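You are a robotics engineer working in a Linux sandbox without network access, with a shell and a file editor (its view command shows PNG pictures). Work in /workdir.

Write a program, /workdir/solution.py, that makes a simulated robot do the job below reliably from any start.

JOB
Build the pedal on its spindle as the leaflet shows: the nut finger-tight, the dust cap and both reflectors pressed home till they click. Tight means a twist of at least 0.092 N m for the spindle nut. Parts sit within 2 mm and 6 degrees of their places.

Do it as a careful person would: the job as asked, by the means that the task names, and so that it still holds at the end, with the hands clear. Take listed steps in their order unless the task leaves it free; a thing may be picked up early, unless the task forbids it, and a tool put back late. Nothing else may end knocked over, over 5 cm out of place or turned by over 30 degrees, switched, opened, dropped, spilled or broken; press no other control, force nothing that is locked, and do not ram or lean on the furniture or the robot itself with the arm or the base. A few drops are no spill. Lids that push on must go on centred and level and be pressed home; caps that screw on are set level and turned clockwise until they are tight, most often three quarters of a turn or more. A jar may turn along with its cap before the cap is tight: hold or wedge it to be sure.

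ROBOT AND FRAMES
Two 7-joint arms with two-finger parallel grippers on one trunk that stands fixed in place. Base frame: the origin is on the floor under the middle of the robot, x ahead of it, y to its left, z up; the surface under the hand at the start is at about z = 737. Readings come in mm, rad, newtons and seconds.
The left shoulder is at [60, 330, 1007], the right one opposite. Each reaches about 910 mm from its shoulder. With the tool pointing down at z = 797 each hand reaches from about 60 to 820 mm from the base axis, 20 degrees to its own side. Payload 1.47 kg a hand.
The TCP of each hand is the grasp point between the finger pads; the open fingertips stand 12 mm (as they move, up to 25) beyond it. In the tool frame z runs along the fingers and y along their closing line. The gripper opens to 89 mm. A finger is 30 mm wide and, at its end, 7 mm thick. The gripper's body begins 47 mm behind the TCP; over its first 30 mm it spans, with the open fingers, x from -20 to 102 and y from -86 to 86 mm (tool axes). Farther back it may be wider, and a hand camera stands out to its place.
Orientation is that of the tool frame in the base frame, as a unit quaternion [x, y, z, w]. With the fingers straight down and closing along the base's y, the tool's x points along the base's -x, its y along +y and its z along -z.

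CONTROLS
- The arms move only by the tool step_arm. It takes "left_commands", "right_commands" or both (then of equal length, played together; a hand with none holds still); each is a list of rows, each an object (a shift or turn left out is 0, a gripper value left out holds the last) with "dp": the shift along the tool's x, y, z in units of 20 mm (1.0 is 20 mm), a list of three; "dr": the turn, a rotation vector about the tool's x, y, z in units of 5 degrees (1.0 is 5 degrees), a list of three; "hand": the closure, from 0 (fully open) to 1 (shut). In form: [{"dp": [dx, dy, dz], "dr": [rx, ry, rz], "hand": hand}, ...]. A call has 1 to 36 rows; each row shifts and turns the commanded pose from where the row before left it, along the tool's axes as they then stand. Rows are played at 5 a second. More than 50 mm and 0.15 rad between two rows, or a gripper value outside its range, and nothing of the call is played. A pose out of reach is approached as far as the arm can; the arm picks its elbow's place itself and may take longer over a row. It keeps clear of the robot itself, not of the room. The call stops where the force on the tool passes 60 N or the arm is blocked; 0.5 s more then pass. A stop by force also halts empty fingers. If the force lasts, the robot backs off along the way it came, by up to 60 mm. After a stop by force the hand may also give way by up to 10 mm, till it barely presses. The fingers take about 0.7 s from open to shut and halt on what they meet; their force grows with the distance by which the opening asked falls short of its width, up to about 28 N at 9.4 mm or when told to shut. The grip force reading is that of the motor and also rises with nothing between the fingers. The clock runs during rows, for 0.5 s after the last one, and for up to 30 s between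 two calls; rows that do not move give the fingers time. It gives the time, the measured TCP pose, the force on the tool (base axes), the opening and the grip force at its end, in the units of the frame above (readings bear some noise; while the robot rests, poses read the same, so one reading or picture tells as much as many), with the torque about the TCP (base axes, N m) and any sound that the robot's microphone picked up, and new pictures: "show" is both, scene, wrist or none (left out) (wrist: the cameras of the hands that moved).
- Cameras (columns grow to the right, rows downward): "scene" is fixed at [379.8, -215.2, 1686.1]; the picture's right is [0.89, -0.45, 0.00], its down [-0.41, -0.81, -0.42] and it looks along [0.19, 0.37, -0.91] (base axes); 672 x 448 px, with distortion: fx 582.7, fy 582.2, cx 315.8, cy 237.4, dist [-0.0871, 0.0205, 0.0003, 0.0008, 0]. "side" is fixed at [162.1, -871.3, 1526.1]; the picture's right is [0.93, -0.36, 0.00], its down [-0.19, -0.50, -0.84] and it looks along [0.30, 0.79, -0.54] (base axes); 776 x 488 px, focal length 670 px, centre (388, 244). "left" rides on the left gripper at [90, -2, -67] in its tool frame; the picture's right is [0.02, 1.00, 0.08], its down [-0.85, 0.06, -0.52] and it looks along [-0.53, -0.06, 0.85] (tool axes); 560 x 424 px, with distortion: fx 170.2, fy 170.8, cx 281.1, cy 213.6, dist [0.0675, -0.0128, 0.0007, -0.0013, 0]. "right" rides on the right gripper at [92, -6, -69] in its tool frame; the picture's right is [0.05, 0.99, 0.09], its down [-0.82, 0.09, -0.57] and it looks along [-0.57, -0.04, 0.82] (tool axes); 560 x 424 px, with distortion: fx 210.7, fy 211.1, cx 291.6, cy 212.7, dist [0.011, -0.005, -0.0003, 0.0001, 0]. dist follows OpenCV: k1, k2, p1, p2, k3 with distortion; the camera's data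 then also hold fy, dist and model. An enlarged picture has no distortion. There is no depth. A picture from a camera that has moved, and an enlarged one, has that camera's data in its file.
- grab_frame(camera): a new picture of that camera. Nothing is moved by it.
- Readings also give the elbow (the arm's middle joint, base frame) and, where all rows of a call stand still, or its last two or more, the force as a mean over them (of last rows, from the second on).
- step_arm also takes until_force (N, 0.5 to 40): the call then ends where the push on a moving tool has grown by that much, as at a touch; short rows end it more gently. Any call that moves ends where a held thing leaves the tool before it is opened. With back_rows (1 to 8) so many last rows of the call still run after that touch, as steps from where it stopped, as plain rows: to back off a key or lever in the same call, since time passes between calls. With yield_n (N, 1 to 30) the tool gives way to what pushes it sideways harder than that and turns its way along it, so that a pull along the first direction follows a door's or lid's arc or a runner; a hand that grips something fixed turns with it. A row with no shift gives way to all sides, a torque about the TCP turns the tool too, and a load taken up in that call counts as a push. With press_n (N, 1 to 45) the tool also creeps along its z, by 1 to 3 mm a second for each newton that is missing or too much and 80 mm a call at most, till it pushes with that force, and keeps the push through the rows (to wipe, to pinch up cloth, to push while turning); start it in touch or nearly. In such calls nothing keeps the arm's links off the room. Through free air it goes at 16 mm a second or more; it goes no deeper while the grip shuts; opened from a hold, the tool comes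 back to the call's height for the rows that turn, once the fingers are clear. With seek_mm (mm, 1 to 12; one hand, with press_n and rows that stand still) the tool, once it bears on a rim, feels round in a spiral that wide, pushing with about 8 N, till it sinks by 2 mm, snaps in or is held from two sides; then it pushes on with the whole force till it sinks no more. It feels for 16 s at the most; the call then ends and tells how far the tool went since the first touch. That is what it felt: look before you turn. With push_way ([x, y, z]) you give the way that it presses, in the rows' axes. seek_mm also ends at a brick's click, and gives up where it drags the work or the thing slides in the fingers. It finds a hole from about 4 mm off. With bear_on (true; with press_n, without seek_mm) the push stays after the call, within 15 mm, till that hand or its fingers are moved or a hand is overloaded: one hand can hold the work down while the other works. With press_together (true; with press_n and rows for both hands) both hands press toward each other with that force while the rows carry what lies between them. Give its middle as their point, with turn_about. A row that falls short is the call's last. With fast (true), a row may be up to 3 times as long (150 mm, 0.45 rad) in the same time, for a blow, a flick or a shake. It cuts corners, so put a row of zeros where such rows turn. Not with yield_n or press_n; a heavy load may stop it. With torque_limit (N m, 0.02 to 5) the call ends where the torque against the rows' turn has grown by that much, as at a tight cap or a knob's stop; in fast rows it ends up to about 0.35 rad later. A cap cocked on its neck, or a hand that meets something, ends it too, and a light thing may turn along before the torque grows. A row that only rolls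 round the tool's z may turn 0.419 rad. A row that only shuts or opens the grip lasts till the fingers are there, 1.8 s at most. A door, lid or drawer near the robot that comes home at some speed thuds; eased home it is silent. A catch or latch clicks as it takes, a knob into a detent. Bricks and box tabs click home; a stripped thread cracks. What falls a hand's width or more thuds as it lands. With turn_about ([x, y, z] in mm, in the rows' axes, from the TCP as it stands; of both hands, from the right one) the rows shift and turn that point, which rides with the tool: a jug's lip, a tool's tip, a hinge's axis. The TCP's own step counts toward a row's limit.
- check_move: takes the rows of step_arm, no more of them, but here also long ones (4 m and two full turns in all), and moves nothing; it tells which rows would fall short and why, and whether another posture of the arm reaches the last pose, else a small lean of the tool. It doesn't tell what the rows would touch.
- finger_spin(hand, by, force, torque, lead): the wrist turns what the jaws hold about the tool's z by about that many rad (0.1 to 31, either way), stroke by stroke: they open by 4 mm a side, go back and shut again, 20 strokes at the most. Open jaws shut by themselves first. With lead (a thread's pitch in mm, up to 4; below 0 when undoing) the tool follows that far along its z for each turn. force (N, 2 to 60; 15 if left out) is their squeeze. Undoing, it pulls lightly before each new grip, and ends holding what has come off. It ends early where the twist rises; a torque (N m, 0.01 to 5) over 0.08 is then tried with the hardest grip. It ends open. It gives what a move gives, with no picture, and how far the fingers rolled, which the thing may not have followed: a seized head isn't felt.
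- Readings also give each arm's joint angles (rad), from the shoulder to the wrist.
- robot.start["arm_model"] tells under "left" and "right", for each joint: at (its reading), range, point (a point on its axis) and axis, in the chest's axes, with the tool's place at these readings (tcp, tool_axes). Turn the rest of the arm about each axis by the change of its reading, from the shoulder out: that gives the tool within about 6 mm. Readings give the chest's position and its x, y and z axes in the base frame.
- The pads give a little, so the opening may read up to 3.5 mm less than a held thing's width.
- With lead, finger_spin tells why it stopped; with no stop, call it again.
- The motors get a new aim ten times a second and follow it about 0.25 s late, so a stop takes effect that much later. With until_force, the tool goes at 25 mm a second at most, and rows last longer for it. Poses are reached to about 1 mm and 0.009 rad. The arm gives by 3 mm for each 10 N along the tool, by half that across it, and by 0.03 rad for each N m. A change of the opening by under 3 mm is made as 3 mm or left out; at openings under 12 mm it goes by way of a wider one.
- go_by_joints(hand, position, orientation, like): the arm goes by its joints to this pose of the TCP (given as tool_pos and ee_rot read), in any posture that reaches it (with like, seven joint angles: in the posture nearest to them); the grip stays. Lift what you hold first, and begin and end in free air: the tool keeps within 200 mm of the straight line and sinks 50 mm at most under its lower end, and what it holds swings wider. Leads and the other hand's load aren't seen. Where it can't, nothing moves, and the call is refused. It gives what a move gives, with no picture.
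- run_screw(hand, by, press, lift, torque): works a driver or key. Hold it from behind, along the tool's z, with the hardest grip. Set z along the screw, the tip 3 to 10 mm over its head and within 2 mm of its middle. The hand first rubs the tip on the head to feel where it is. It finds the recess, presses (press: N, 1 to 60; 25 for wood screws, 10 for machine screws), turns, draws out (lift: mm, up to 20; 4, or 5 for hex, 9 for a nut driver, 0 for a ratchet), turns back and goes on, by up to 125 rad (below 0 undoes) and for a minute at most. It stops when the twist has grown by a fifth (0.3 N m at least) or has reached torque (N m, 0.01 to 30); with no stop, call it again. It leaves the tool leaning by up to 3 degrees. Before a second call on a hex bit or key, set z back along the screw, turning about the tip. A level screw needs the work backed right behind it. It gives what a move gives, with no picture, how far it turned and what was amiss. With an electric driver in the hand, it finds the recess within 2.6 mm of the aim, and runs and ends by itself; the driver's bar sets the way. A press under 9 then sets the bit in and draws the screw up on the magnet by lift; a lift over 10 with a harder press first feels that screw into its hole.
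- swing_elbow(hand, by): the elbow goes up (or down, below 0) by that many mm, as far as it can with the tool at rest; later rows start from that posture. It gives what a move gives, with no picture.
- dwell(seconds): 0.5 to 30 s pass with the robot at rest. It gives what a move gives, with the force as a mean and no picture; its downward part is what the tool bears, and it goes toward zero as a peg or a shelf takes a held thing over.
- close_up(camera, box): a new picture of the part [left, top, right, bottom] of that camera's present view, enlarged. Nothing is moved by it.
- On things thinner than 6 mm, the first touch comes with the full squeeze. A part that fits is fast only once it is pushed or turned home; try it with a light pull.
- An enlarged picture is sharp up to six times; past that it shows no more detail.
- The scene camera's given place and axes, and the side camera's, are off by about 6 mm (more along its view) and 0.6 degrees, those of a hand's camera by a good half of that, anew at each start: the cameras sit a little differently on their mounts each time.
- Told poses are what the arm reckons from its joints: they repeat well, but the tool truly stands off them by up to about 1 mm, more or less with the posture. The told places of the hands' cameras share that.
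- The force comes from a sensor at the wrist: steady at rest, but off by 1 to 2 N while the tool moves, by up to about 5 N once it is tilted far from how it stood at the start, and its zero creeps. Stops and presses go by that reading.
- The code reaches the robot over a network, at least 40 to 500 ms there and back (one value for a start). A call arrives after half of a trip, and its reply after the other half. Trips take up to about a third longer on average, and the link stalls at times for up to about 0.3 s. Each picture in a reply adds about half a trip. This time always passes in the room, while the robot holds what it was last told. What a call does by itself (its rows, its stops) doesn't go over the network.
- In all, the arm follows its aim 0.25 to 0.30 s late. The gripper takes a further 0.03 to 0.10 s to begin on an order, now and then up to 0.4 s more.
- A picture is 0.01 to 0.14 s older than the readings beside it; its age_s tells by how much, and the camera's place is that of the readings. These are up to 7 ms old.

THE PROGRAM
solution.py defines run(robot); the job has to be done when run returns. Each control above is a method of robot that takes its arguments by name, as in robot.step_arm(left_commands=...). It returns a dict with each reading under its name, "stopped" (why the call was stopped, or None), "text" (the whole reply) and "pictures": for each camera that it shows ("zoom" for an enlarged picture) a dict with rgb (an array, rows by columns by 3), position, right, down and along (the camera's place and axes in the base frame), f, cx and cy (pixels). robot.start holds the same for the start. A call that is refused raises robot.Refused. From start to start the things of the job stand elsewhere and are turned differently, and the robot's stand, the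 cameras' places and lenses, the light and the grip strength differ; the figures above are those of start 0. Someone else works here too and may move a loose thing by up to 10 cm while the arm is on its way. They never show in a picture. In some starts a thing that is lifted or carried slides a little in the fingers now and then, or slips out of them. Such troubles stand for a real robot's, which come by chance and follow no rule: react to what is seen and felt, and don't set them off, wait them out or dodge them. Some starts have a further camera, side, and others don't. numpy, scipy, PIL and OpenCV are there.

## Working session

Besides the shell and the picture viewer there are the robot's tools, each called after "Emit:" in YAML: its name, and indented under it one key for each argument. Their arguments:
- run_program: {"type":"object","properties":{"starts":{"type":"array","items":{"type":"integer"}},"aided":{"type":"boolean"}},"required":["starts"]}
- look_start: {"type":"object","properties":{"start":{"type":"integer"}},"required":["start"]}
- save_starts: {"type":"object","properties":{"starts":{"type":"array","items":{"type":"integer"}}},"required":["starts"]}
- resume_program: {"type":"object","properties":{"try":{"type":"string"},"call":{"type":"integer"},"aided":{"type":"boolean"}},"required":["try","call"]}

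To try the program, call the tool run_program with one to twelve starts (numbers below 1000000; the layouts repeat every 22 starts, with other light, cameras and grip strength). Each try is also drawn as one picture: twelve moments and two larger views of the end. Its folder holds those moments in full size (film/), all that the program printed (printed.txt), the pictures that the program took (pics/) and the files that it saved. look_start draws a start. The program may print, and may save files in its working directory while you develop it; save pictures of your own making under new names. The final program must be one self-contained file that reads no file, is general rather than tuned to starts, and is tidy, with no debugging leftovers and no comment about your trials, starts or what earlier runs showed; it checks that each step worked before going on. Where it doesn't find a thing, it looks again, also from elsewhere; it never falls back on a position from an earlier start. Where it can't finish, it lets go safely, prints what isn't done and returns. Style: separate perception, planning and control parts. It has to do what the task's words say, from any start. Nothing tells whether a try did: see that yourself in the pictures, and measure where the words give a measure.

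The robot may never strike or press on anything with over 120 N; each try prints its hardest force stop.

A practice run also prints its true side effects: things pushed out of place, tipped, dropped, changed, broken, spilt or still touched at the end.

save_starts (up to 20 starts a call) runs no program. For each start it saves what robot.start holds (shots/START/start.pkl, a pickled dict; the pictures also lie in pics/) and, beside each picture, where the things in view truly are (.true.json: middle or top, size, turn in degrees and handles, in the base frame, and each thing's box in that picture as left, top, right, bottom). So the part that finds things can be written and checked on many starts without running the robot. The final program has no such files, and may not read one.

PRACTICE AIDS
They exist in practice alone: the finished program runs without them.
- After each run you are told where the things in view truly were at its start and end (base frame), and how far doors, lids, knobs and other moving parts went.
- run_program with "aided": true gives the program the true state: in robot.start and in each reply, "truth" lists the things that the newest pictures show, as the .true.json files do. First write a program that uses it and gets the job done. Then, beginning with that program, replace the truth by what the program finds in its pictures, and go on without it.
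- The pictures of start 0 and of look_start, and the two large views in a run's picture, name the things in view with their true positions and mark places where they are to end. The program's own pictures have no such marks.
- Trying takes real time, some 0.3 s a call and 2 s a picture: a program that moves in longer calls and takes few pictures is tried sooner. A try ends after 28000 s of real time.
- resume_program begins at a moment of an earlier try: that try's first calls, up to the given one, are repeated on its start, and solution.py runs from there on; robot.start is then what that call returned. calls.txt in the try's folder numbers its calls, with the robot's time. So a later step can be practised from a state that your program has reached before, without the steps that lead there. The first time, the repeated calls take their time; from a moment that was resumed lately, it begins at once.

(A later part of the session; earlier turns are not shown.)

View /tmp/m1.png

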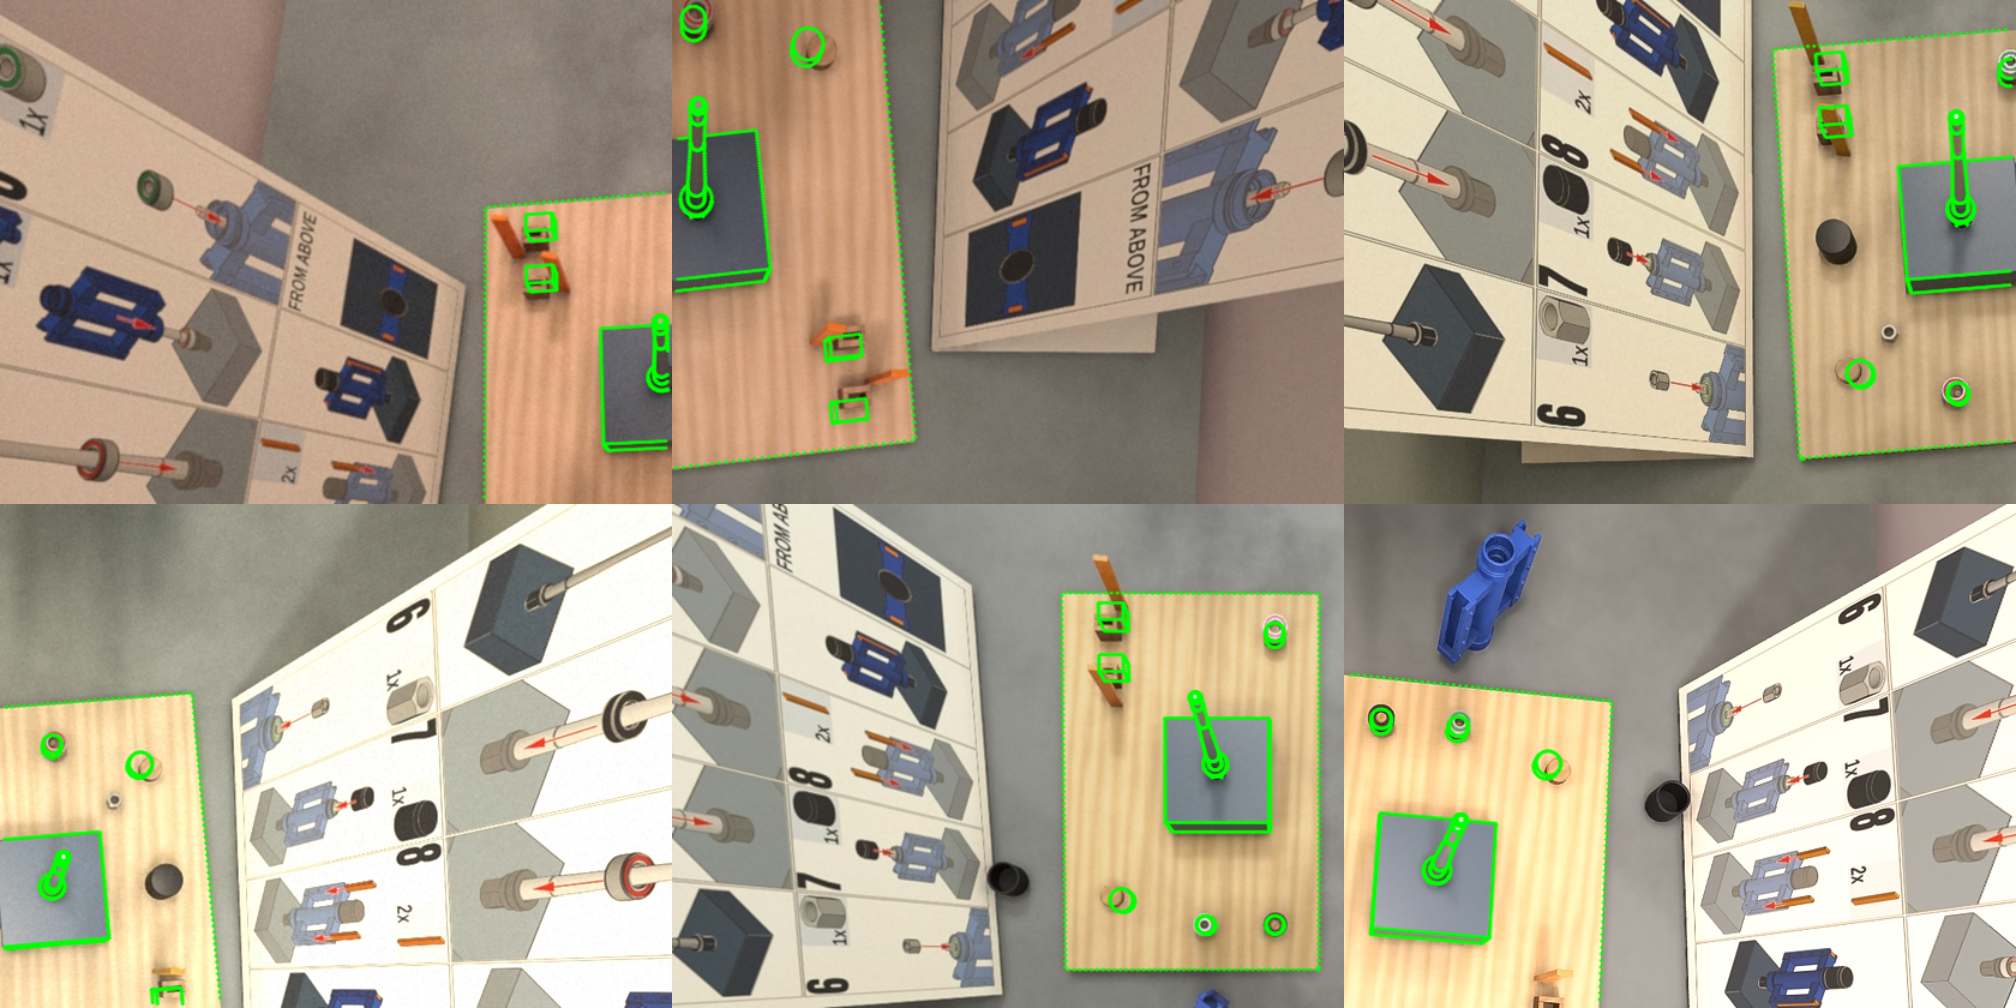

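```bash
cd /workdir && ls src dev tools runs && wc -l src/*.py
```

```text
dev:
base.py
e1.py
e2.py
e3.py
e4.py
e5.py
e6.py
e7.py
m0.py
m1.py
m2.py
m3.py
m4.py
m5.py
m6.py
meas.py
off.py
t1.py

runs:
002_start0
003_start2
004_start2
005_start2
006_start2
007_start2
008_start2
009_start2
010_start2
011_start2
012_start2
013_start2
014_start2
015_start2
016_start0
016_start10
017_start2
018_start22
018_start23
018_start25
018_start26
018_start27
018_start31
018_start33
018_start35

src:
00_head.py
10_geometry.py
20_shapes.py
30_vision.py

tools:
mont.py
truth.py
   20 src/00_head.py
   90 src/10_geometry.py
  245 src/20_shapes.py
  182 src/30_vision.py
  537 total
```

```bash
cd /workdir && cat src/00_head.py src/10_geometry.py src/20_shapes.py
```

```text
"""Builds a bicycle pedal on its spindle with a two-armed robot.

Parts of this file, each using only those before it:
  geometry    poses and small helpers
  shapes      measured models of the kit and of the gripper
  perception  finds and measures things in the pictures of the hand cameras
  planning    chooses hands, grips and free spots, within reach and clear of other things
  control     moves one arm: free motion, gripping, pushing by feel
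  job         the leaflet's steps, each checked and repeated where needed

Units are mm, degrees and newtons. A pose is a 4 x 4 matrix in the base frame.
"""
import functools
import itertools

import cv2
import numpy as np
from scipy.spatial import cKDTree
from scipy.spatial.transform import Rotation


# ---------------------------------------------------------------------------------------------
# Geometry
# ---------------------------------------------------------------------------------------------

UP = np.array([0.0, 0.0, 1.0])


def shift(x=0.0, y=0.0, z=0.0):
    pose = np.eye(4)
    pose[:3, 3] = x, y, z
    return pose


def turn(x=0.0, y=0.0, z=0.0):
    """The pose turned by this rotation vector."""
    pose = np.eye(4)
    pose[:3, :3] = cv2.Rodrigues(np.radians([x, y, z]).astype(float))[0]
    return pose


def nudge(values):
    """The pose given by three shifts and a rotation vector."""
    return shift(*values[:3]) @ turn(*values[3:6])


def inverse(pose):
    return np.linalg.inv(pose)


def place(pose):
    return pose[:3, 3].copy()


def placed(pose, point):
    """The same orientation at another point."""
    pose = pose.copy()
    pose[:3, 3] = point
    return pose


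def apply(pose, points):
    return np.asarray(points, float) @ pose[:3, :3].T + pose[:3, 3]


def about(point, rotation):
    """The motion that turns space about this point."""
    return shift(*point) @ rotation @ shift(*-np.asarray(point, float))


def rotation_vector(pose):
    return Rotation.from_matrix(pose[:3, :3]).as_rotvec(degrees=True)


def length(vectors):
    return np.linalg.norm(vectors, axis=-1)


def unit(vectors):
    return vectors / np.maximum(length(vectors), 1e-9)[..., None]


def dot(a, b):
    return np.sum(a * b, axis=-1)


def angle_between(a, b):
    return np.degrees(np.arctan2(length(np.cross(a, b)), dot(a, b)))


def turn_onto(a, b):
    """The shortest turn that takes direction a to direction b."""
    return turn(*unit(np.cross(a, b)) * angle_between(a, b))


def heading(vector):
    return np.degrees(np.arctan2(vector[1], vector[0]))


def wrapped(angle, period=360.0):
    return (angle + period / 2) % period - period / 2


def tilt(pose):
    return angle_between(pose[:3, 2], UP)


def grown(scale):
    return np.diag([scale, scale, scale, 1.0])


# ---------------------------------------------------------------------------------------------
# Shapes
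# ---------------------------------------------------------------------------------------------

class Solid:
    """An anticlockwise polygon, revolved about z or, given a span, drawn out along z."""

    def __init__(self, polygon, span=None, at=np.eye(4), rounding=0.0):
        self.polygon, self.span, self.at, self.rounding = np.array(polygon, float), span, at, rounding
        self.back = inverse(at)
        self.cell = max(0.05, np.ptp(self.polygon, axis=0).max() / 1000)
        self.corner = self.polygon.min(0) - 4 * self.cell
        cells = np.round((self.polygon - self.corner) / self.cell).astype(np.int32)
        self.grid = np.zeros(cells.max(0)[::-1] + 4, np.uint8)
        cv2.fillPoly(self.grid, [cells], 1)

    def scaled(self, scale):
        return Solid(self.polygon * scale, self.span and tuple(np.multiply(self.span, scale)),
                     placed(self.at, place(self.at) * scale), self.rounding * scale)

    def contains(self, points):
        x, y, z = np.moveaxis(apply(self.back, points), -1, 0)
        u, v = (x, y) if self.span else (np.hypot(x, y), z)
        col = np.clip((u - self.corner[0]) / self.cell + 0.5, 0, self.grid.shape[1] - 1).astype(int)
        row = np.clip((v - self.corner[1]) / self.cell + 0.5, 0, self.grid.shape[0] - 1).astype(int)
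        inside = self.grid[row, col] > 0
        return inside & (z > self.span[0]) & (z < self.span[1]) if self.span else inside

    def cloud(self, spacing):
        """Points that fill the solid."""
        low, high = self.polygon.min(0), self.polygon.max(0)
        limits = [*zip(low, high), self.span] if self.span else [(-high[0], high[0])] * 2 + [(low[1], high[1])]
        axes = [np.linspace(a + 0.1, b - 0.1, int((b - a) / spacing) + 2) for a, b in limits]
        points = apply(self.at, np.stack(np.meshgrid(*axes), -1).reshape(-1, 3))
        return points[self.contains(points)]

    def segments(self):
        """Straight edges as (start, end, normal of one face, normal of the other, is drawn)."""
        ends = np.roll(self.polygon, -1, 0)
        normals = unit((ends - self.polygon)[:, ::-1] * [1, -1])
        for a, b, normal, before in zip(self.polygon, ends, normals, np.roll(normals, 1, 0)):
            if self.span:
                low, high = self.span
                yield [*a, low], [*b, low], [*normal, 0], -UP, True
                yield [*a, high], [*b, high], [*normal, 0], UP, True
                yield [*a, low], [*a, high], [*normal, 0], [*before, 0], normal @ before < 0.8
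                continue
            step = np.pi / 24
            for phi in np.arange(48) * step:
                def spun(point, offset):
                    return point[0] * np.cos(phi + offset), point[0] * np.sin(phi + offset), point[1]
                if a[0] > 0:
                    outer = a[0] / np.cos(step / 2), a[1]
                    yield spun(outer, -step / 2), spun(outer, step / 2), spun(normal, 0), spun(before, 0), True
                if normal[0] > 0.1:
                    yield spun(a, 0), spun(b, 0), spun(normal, -step / 2), spun(normal, step / 2), False


class Shape:
    """Solids joined into one rigid thing, with points along its edges."""

    def __init__(self, solids, spacing=2.0):
        self.solids, self.spacing = solids, spacing
        rows = []
        for solid in solids:
            own = []
            for a, b, first, second, drawn in solid.segments():
                a, b = np.array(a), np.array(b)
                count = int(np.ceil(length(b - a) / spacing))
                own += [[*a + (b - a) * (i + 0.5) / count, *b - a, *first, *second, drawn, solid.rounding]
                        for i in range(count)]
            own = np.array(own)
            own[:, :12] = (own[:, :12].reshape(-1, 4, 3) @ solid.at[:3, :3].T).reshape(-1, 12)
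            own[:, :3] += place(solid.at)
            point, first, second = own[:, :3], own[:, 6:9], own[:, 9:12]
            probes = np.array([point + 0.3 * first - 0.15 * second, point + 0.3 * second - 0.15 * first])
            covered = np.zeros(len(own), bool)
            for other in solids:
                if other is not solid:
                    covered |= other.contains(probes).any(0)
            own[solid.contains(probes).any(0), 13] = 0  # hollow edges are sharp
            rows.append(own[~covered])
        rows = np.vstack(rows)
        self.points, self.tangents = rows[:, :3], unit(rows[:, 3:6])
        self.first, self.second = rows[:, 6:9], rows[:, 9:12]
        self.drawn, self.rounding = rows[:, 12] > 0, rows[:, 13:]
        self.low, self.high = self.points.min(0), self.points.max(0)
        self.middle = (self.low + self.high) / 2
        self.radius = length(self.points - self.middle).max()

    def scaled(self, scale):
        return Shape([solid.scaled(scale) for solid in self.solids], self.spacing)

    def cloud(self):
        """Points in and on the shape, for judging clearances."""
        points = np.vstack([self.points] + [solid.cloud(3 * self.spacing) for solid in self.solids])
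        return points[np.unique(np.round(points / self.spacing), axis=0, return_index=True)[1]]

    def contains(self, points):
        return np.any([solid.contains(points) for solid in self.solids], axis=0)

    def hides(self, points, eye):
        """Which points this shape hides from the eye; both are given in its own frame."""
        way = unit(eye - points)
        along = dot(self.middle - points, way)
        chord = np.sqrt(np.maximum(self.radius ** 2 - length(self.middle - points) ** 2 + along ** 2, 0))
        near, far = np.maximum(along - chord, 0.2), np.minimum(along + chord, length(eye - points))
        crossing = far > near
        steps = near[crossing, None] + (far - near)[crossing, None] * np.linspace(0, 1, 28) ** 1.7
        hidden = np.zeros(len(points), bool)
        hidden[crossing] = self.contains(points[crossing, None] + steps[..., None] * way[crossing, None]).any(1)
        return hidden

    def outline(self, eye):
        """The edges that show from the eye: points, tangents and which of them are contours."""
        front = [dot(normal, eye - self.points) > 0 for normal in (self.first, self.second)]
        contour = front[0] != front[1]
        shown = np.flatnonzero(contour | (self.drawn & front[0]))
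        outward = unit(self.first + self.second)
        shown = shown[~self.hides(self.points[shown] + 0.15 * outward[shown], eye)]
        points, tangents, outward, contour = self.points[shown], self.tangents[shown], outward[shown], contour[shown]
        across = unit(np.cross(tangents, eye - points))
        across *= np.sign(dot(across, outward))[:, None]
        inset = outward / dot(outward, self.first[shown])[:, None] - np.where(contour[:, None], across, outward)
        return points - self.rounding[shown] * inset, tangents, contour


def box(x, y, z, **options):
    """A cuboid; each extent is a pair, or a number for the same on both sides."""
    x, y, z = [(-e, e) if np.isscalar(e) else tuple(sorted(e)) for e in (x, y, z)]
    return Solid([(x[0], y[0]), (x[1], y[0]), (x[1], y[1]), (x[0], y[1])], z, **options)


def hexagon(flats):
    return [flats / np.sqrt(3) * np.array([np.cos(a), np.sin(a)]) for a in np.arange(6) * np.pi / 3]


def rounded_rectangle(half, low, high, radius):
    centres = [(half - radius, high - radius), (radius - half, high - radius),
               (radius - half, low + radius), (half - radius, low + radius)]
    return [np.add(centre, radius * np.array([np.cos(a), np.sin(a)]))
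            for i, centre in enumerate(centres) for a in np.radians(90 * i + np.linspace(0, 90, 6))]


def disc(radius, low, high, **options):
    return Solid([(0, low), (radius, low), (radius, high), (0, high)], **options)


def ring_shape(outer, inner, height, bands=()):
    """A ring with broken edges; the bands are the radii where the colour of its faces changes."""
    face = [inner + 0.52, *bands, outer - 0.43]
    return Shape([Solid([(inner, 0.52), *[(r, 0) for r in face], (outer, 0.43), (outer, height - 0.43),
                         *[(r, height) for r in face[::-1]], (inner, height - 0.52)])])


def nut_shape():
    flats = [Solid([(5.2, -3), (6.53, -3.77), (6.53, 3.77), (5.2, 3)], (0.3, 8.75), turn(z=30 + 60 * i))
             for i in range(6)]
    return Shape([Solid([(4.09, 0.5), (4.59, 0), (6.55, 0), (6.55, 9.05), (4.59, 9.05), (4.09, 8.55)])] + flats, 1.0)


def cap_shape():
    return Shape([Solid([(13.9, 0), (16.27, 0), (16.27, 15.56), (15.05, 18.64), (0, 21), (0, 17), (13.9, 17)])])


def body_shape():
    """The pedal body stands along z; its wings reach out along x, each ending in a slot."""
    solids = [Solid([(13.2, 0), (15.97, 0), (15.97, 9.04), (13.58, 9.04), (13.58, 70.15), (15.95, 70.15),
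                     (15.95, 77), (13.7, 77), (13.7, 81.7), (13.1, 82.3), (11.83, 82.3), (11.33, 81.8),
                     (11.33, 75.05), (7.95, 75.05), (7.95, 9), (12.3, 9), (12.3, 1)])]
    for k in (-1, 1):
        solids += [box((9 * k, 34.2 * k), 8.9, (12.2, 21), rounding=0.9),
                   box((9 * k, 34.2 * k), 8.9, (61.15, 70.07), rounding=0.9),
                   box((34.2 * k, 39.15 * k), 11, (12.2, 70.07), rounding=0.7),
                   box((39.15 * k, 46.3 * k), 11, (12.2, 17.9), rounding=0.7)]
        for j in (-1, 1):
            solids += [box((39.15 * k, 46.3 * k), (6.92 * j, 11 * j), (17.9, 70.07), rounding=0.7),
                       box((44.76 * k, 46.3 * k), (5.14 * j, 6.92 * j), (17.9, 68), rounding=0.3)]
    return Shape(solids)


def block_shape():
    return Shape([box(50, 50, (0, 27), rounding=1.9), Solid(hexagon(15), (27, 36.8)),
                  Solid([(0, 36.8), (11, 36.8), (11, 39.5), (5.98, 39.5), (5.98, 55.1), (3.95, 102), (4, 123.9),
                         (4, 131.94), (2.95, 133), (0, 133)])])


PEGS = np.array([(-55, -145, 8), (-55, 145, 8), (15, 145, 8)], float)


def fittings_shape():
    """The pegs and holders on the board, in the block's frame."""
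    return Shape([disc(9, 0, 8, at=shift(x, y)) for x, y, _ in PEGS] + [disc(11.5, 0, 6, at=shift(100, 120))]
                 + [box(12, 8, (0, 14), at=shift(105, y)) for y in (-110, -160)])


def board_shape():
    return Shape([box((-100, 160), 190, (-12, 0))], 6.0)


def leaflet_shape(height=310):
    """The sheet faces along -x and leans back from its foot on the y axis."""
    return Shape([box((0, 2), 202, (0, height), at=turn(y=35))], 5.0)


def fingertip(width):
    """How far the fingers reach beyond the TCP at this opening."""
    return np.interp(width, [0, 5, 13, 24, 32, 45, 60, 75, 89], [24.2, 24.5, 24.9, 24.9, 24.5, 23.3, 20.9, 17.1, 12.05])


@functools.cache
def finger_shape():
    """One finger, from the end of its pad's face: the pad looks along y, the tip along z."""
    flat = turn(x=90)
    return Shape([Solid(rounded_rectangle(14.56, -47.2, -1.34, 2.5), (0, 2), flat),
                  Solid(rounded_rectangle(16, -48.6, 0, 4)[:12] + [(-16, -48.6), (16, -48.6)], (2, 7), flat),
                  Solid(rounded_rectangle(8, -42, -7.3, 7)[:12] + [(-8, -42), (8, -42)], (7, 14), flat)])


def fingers(tool, width):
    """Both fingers as (shape, pose)."""
    return [(finger_shape(), tool @ turn(z=angle) @ shift(0, -width / 2, fingertip(width))) for angle in (0, 180)]


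def hand_boxes(width):
    """Boxes round the hand as (low corner, high corner) in the tool frame: first the ten of the jaws."""
    tip, half = fingertip(width), width / 2
    jaw = [[(-13.5, half, tip - 49), (13.5, half + 7, tip - 0.5)],
           [(-16, half, tip - 49), (16, half + 7, tip - 3)],
           [(-7, half + 7, tip - 49), (7, half + 14, tip - 9)],
           [(-14, half, -60), (14, half + 23, tip - 40)],
           [(-12, half + 20, -100), (12, min(half + 56, 86), tip - 58)]]
    mirrored = [[(a[0], -b[1], a[2]), (b[0], -a[1], b[2])] for a, b in jaw]
    return np.array(jaw + mirrored + [[(-21, -62, -150), (32, 62, -46.5)],  # palm
                                      [(72, -22, -105), (112, 22, -52)],  # camera
                                      [(0, -14, -150), (105, 14, -88)],  # its bracket
                                      [(-62, -50, -160), (45, 50, -90)],
                                      [(-50, -50, -300), (50, 50, -150)]])  # wrist


def box_corners(boxes):
    return np.array([list(itertools.product(*b.T)) for b in boxes])
```

```bash
cd /workdir && cat src/30_vision.py dev/off.py dev/t1.py
```

```text
# ---------------------------------------------------------------------------------------------
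# Perception: matching shapes to pictures
# ---------------------------------------------------------------------------------------------

class View:
    """A picture without distortion, and the pose of the camera that took it."""

    def __init__(self, picture, pose):
        self.rgb = picture["rgb"].astype(np.float32)
        self.size = np.array(self.rgb.shape[1::-1])
        self.focal, self.centre = picture["f"], np.array([picture["cx"], picture["cy"]]) - 0.5
        self.pose = pose
        self.fields = {}

    @property
    def eye(self):
        return place(self.pose)

    def grain(self, points):
        """The size of a pixel at these points."""
        return np.maximum((points - self.eye) @ self.pose[:3, 2], 1.0) / self.focal

    def project(self, points):
        return ((points - self.eye) @ self.pose[:3, :2]) / self.grain(points)[..., None] + self.centre

    def cast(self, pixels, point, normal=UP):
        """Where the rays through these pixels meet a plane."""
        rays = (pixels - self.centre) / self.focal @ self.pose[:3, :2].T + self.pose[:3, 2]
        return self.eye + rays * ((point - self.eye) @ normal / (rays @ normal))[..., None]

    def shows(self, points):
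        pixels = self.project(points)
        return ((pixels > 3) & (pixels < self.size - 4)).all(-1)

    def edge_field(self, shrink):
        """Edges of the shrunk picture as complex numbers: twice their direction, and a strength up to 1."""
        if shrink not in self.fields:
            small = cv2.resize(self.rgb, None, fx=1 / shrink, fy=1 / shrink, interpolation=cv2.INTER_AREA)
            small = 22 * np.sqrt(cv2.GaussianBlur(small, (0, 0), 0.5 + 0.5 / shrink) + 10)
            slope = (cv2.Scharr(small, -1, 1, 0) + 1j * cv2.Scharr(small, -1, 0, 1)) / 32
            field = (slope ** 2).sum(-1)
            self.fields[shrink] = (field / (abs(field) + 25)).astype(np.complex64)
        return self.fields[shrink]


def sample(image, pixels):
    pixels = np.asarray(pixels, np.float32)
    return cv2.remap(image, pixels[..., 0], pixels[..., 1], cv2.INTER_LINEAR, borderMode=cv2.BORDER_REPLICATE)


def unblocked(view, points, blockers):
    """Which points are in the picture and not behind one of the blockers, each a (shape, pose)."""
    seen = view.shows(points)
    for shape, pose in blockers:
        back = inverse(pose)
        seen[seen] = ~shape.hides(apply(back, points[seen]), apply(back, view.eye))
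    return seen


class Trace:
    """The edges that a shape in a given pose should show in one view."""

    def __init__(self, view, shape, pose, blockers=()):
        points, tangents, contour = shape.outline(apply(inverse(pose), view.eye))
        points = apply(pose, points)
        seen = unblocked(view, points, blockers)
        self.view, self.points, self.tangents = view, points[seen], tangents[seen] @ pose[:3, :3].T
        foreshortening = length(np.cross(unit(self.tangents), unit(self.points - view.eye)))
        self.weights = np.where(contour[seen], 1.0, 0.5) * foreshortening

    def drawn(self, motion=np.eye(4)):
        """The moved points, their pixels and the edges' normals in the picture."""
        points = apply(motion, self.points)
        pixels = self.view.project(points)
        along = self.view.project(apply(motion, self.points + 0.1 * self.tangents)) - pixels
        return points, pixels, unit(along[:, ::-1] * [1, -1])

    def best_shift(self, shrink, reach):
        """How well the edges agree with the picture (up to 1) at the best shift within reach, in pixels."""
        if len(self.points) < 8:
            return 0.0, np.zeros(2)
        some = np.linspace(0, len(self.points) - 1, min(len(self.points), 200)).astype(int)
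        _, pixels, normals = self.drawn()
        cols, rows = ((pixels[some] + 0.5) / shrink).astype(int).T
        steps = int(np.ceil(reach / shrink))
        field = np.pad(self.view.edge_field(shrink), (steps, steps + 1))
        windows = np.lib.stride_tricks.sliding_window_view(field, (2 * steps + 1,) * 2)[rows, cols]
        expected = self.weights[some] * (normals[some] @ [1, -1j]) ** 2 / self.weights[some].sum()
        scores = np.einsum("i,ijk->jk", expected.astype(np.complex64), windows).real
        row, col = np.unravel_index(scores.argmax(), scores.shape)
        return float(scores[row, col]), (np.array([col, row]) - steps) * shrink

    def gaps(self, motion, reach):
        """For each moved point: itself, the way across its edge, the mm to the picture's edge, and a weight."""
        points, pixels, normals = self.drawn(motion)
        grain = self.view.grain(points)
        step, ticks = max(reach / np.median(grain) / 8, 0.35), np.arange(-9, 10)
        image = cv2.GaussianBlur(self.view.rgb, (0, 0), max(0.6, 0.7 * step))
        line = pixels[:, None] + step * ticks[:, None] * normals[:, None]
        colours = sum(sample(image, line + side * normals[:, None, ::-1] * [1, -1]) for side in (-2, 0, 2)) / 3
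        slope = length(colours[:, 2:] - colours[:, :-2]) / (2 * step)
        before, here, after = slope[:, :-2], slope[:, 1:-1], slope[:, 2:]
        peaks = here * ((here >= after) & (here > before))
        best = np.arange(len(points)), np.argmax(np.sqrt(peaks) * np.exp(-0.5 * (ticks[2:-2] / 6) ** 2), 1)
        between = 0.5 * (before - after)[best] / np.minimum((before - 2 * here + after)[best], -1e-6)
        gaps = (ticks[2:-2][best[1]] + np.clip(between, -0.5, 0.5)) * step * grain
        strength = (peaks[best] * max(1.0, step)) ** 2
        weights = self.weights * strength / (strength + 9) / (1 + (gaps / (2.8 * step * grain)) ** 2) ** 2
        across = normals @ self.view.pose[:3, :2].T
        across -= np.outer(dot(normals, pixels - self.view.centre) / self.view.focal, self.view.pose[:3, 2])
        return points, across, gaps, weights / (0.025 + 1.6 * grain ** 2)


def fit(traces, pivot, spread, reach):
    """The motion that lays the traces on the pictures' edges, found within about reach mm.

    The spread tells how far it may go: shifts along and turns about the pivot's axes, and growth.
    """
    spread, values = np.append(spread, [1e-6] * (7 - len(spread))), np.zeros(7)
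    traces = [trace for trace in traces if len(trace.points) >= 8]
    motion, back = np.eye(4), inverse(pivot)
    for now in np.geomspace(reach, 0.25, 7) if traces else ():
        points, across, gaps, weights = map(np.concatenate, zip(*[trace.gaps(motion, now) for trace in traces]))
        points, across = apply(back, points) - values[:3], across @ pivot[:3, :3]
        slopes = np.column_stack([across, np.radians(np.cross(points, across)), dot(points, across)]) * spread
        normal = slopes.T @ (slopes * weights[:, None]) + np.eye(7)
        values += spread * np.linalg.solve(normal, slopes.T @ (weights * gaps) - values / spread)
        motion = pivot @ nudge(values) @ grown(1 + values[6]) @ back
    return motion


def agreement(view, shape, pose, blockers=()):
    """How well the picture shows the shape in just this pose, from about 0 to 1."""
    shrink = max(1, round(0.3 / view.grain(apply(pose, shape.middle))))
    return Trace(view, shape, pose, blockers).best_shift(shrink, 0)[0]


def refine(views, shape, pose, spread, reach, blockers=(), axes=np.eye(4)):
    """The pose that fits these views best, starting from one that is nearly right."""
    for now in (reach, min(reach, 0.6)):
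        pivot = placed(axes, apply(pose, shape.middle))
        pose = fit([Trace(view, shape, pose, blockers) for view in views], pivot, spread, now) @ pose
    return pose


def match(view, shape, guesses, radius, spread, blockers=(), axes=np.eye(4), level=True):
    """Slides each guess up to radius mm, level or across the view, and refines the best: (agreement, pose)."""
    found = []
    for guess in guesses:
        middle = apply(guess, shape.middle)
        grain = view.grain(middle)
        shrink = max(1, round(np.clip(shape.radius / 32, 0.45, 5) / grain))
        score, offset = Trace(view, shape, guess, blockers).best_shift(shrink, radius / grain)
        target = view.cast(view.project(middle) + offset, middle, UP if level else unit(middle - view.eye))
        found.append((score, shift(*target - middle) @ guess, 2.2 * shrink * grain))
    poses = [refine([view], shape, pose, spread, reach, blockers, axes)
             for _, pose, reach in sorted(found, key=lambda entry: -entry[0])[:3]]
    return max(((agreement(view, shape, pose, blockers), pose) for pose in poses), key=lambda entry: entry[0])


def camera_error(sightings):
    """The motion that takes a hand camera from its told pose to its true one, in the tool frame.

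    Each sighting is a view in the tool frame and the pose of a finger that it shows.
    """
    pivot, motion = sightings[0][0].pose, np.eye(4)
    rows, wanted = [], []
    for view, pose in sightings:
        trace = Trace(view, finger_shape(), pose)
        middle = trace.points.mean(0)
        grain = view.grain(middle)
        _, offset = trace.best_shift(max(1, round(0.8 / grain)), 11 / grain)
        seen = view.cast(view.project(middle) + offset, middle, unit(middle - view.eye))
        rows.append(np.eye(3) - np.outer(*[unit(seen - view.eye)] * 2))
        wanted.append(rows[-1] @ (seen - middle))
    motion = shift(*np.linalg.lstsq(np.vstack(rows), np.concatenate(wanted), rcond=None)[0])
    for reach in (2.0, 0.6):
        traces = [Trace(view, finger_shape(), motion @ pose) for view, pose in sightings]
        motion = fit(traces, pivot, [4, 4, 4, 0.2, 0.2, 0.2], reach) @ motion
    return min(agreement(view, finger_shape(), motion @ pose) for view, pose in sightings), inverse(motion)

import sys,glob,pickle,time,os
os.environ['OMP_NUM_THREADS']='1'
exec(''.join(open(f).read() for f in sorted(glob.glob('/workdir/src/*.py'))))
from PIL import Image
np.set_printoptions(precision=2,suppress=True,linewidth=200)
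def told(p):
    T=np.eye(4); T[:3,:3]=Rotation.from_matrix(np.array([p['right'],p['down'],p['along']]).T).as_matrix(); T[:3,3]=p['position']; return T
def toolpose(st,h):
    T=np.eye(4); T[:3,:3]=Rotation.from_quat(st[h+'_ee_rot']).as_matrix(); T[:3,3]=st[h+'_tool_pos']; return T
def loadrun(run):
    D={f.split('/')[-1][:-4]:pickle.load(open(f,'rb')) for f in sorted(glob.glob(f'{run}/*.pkl'))}
    T=D.pop('start')['T']; V={}
    for h in('left','right'):
        d=D[h+'_f24']; tool=toolpose(d['st'],h); S=[]
        for n,sides in(('f24',(0,1)),('f89_-1',(0,)),('f89_1',(1,))):
            d=D[f'{h}_{n}']; v=View(d['pic'],inverse(tool)@told(d['pic']))
            S+=[(v,fingers(np.eye(4),d['st'][h+'_gripper_width'])[k][1]) for k in sides]
        t=time.time(); sc,E=camera_error(S); loadrun.info=getattr(loadrun,'info',[])+[(h,round(sc,2),place(E@S[0][0].pose)-S[0][0].eye,rotation_vector(E),round(time.time()-t,2))]
        for n,d in D.items():
            if d['cam']==h: V[n]=View(d['pic'],tool@E@inverse(tool)@told(d['pic'])); V[n].tool=tool
    return V,T
def overlay(v,items,size=None):
    im=v.rgb.astype(np.uint8).copy()
    for sh,pose in items:
        for p in Trace(v,sh,pose).drawn()[1]: cv2.circle(im,tuple(np.round(p*16).astype(int)),14,(0,255,0),-1,cv2.LINE_AA,4)
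    return im if size is None else cv2.resize(im,(size,size*3//4),interpolation=cv2.INTER_AREA)
def sheet(ims,cols,out):
    ims=list(ims)
    while len(ims)%cols: ims.append(ims[0]*0)
    Image.fromarray(np.vstack([np.hstack(ims[i:i+cols]) for i in range(0,len(ims),cols)])).save(out)
exec(open('/workdir/dev/off.py').read())
blk=block_shape(); ims=[]
for run in sorted(glob.glob('/workdir/runs/018_*')):
    loadrun.info=[]; V,T=loadrun(run); print(run[-2:],*[x for i in loadrun.info for x in i])
    t=T['spindle block'][0]; s=max(T['pedal board'][0]['size'])/380
    for h in('left','right'):
        v=V[h+'_z_spindleblock_0']; t0=time.time()
        sc,P=match(v,blk,[shift(t['centre'][0]+10,t['centre'][1]-10,749)@turn(z=a)@grown(k) for a in range(-45,45,6) for k in(.92,.99)],25,[5,5,10,.2,.2,5])
        k=length(P[:3,0]); P=about(v.eye,grown(s/k))@P
        print('    ',h,round(sc,2),place(P)-[*t['centre'][:2],t['foot_top_z'][0]],round(heading(P[:,0])-t['yaw']-90,1),round(time.time()-t0,2))
        if len(ims)<6 and run[-2:] in('22','25','31'): ims.append(cv2.resize(overlay(V[h+('_t0' if h=='left' else '_t1')],[(blk,P),(fittings_shape(),P),(board_shape(),P)]),None,fx=1.2,fy=1.2))
sheet(ims,3,'/tmp/m1.png')
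```

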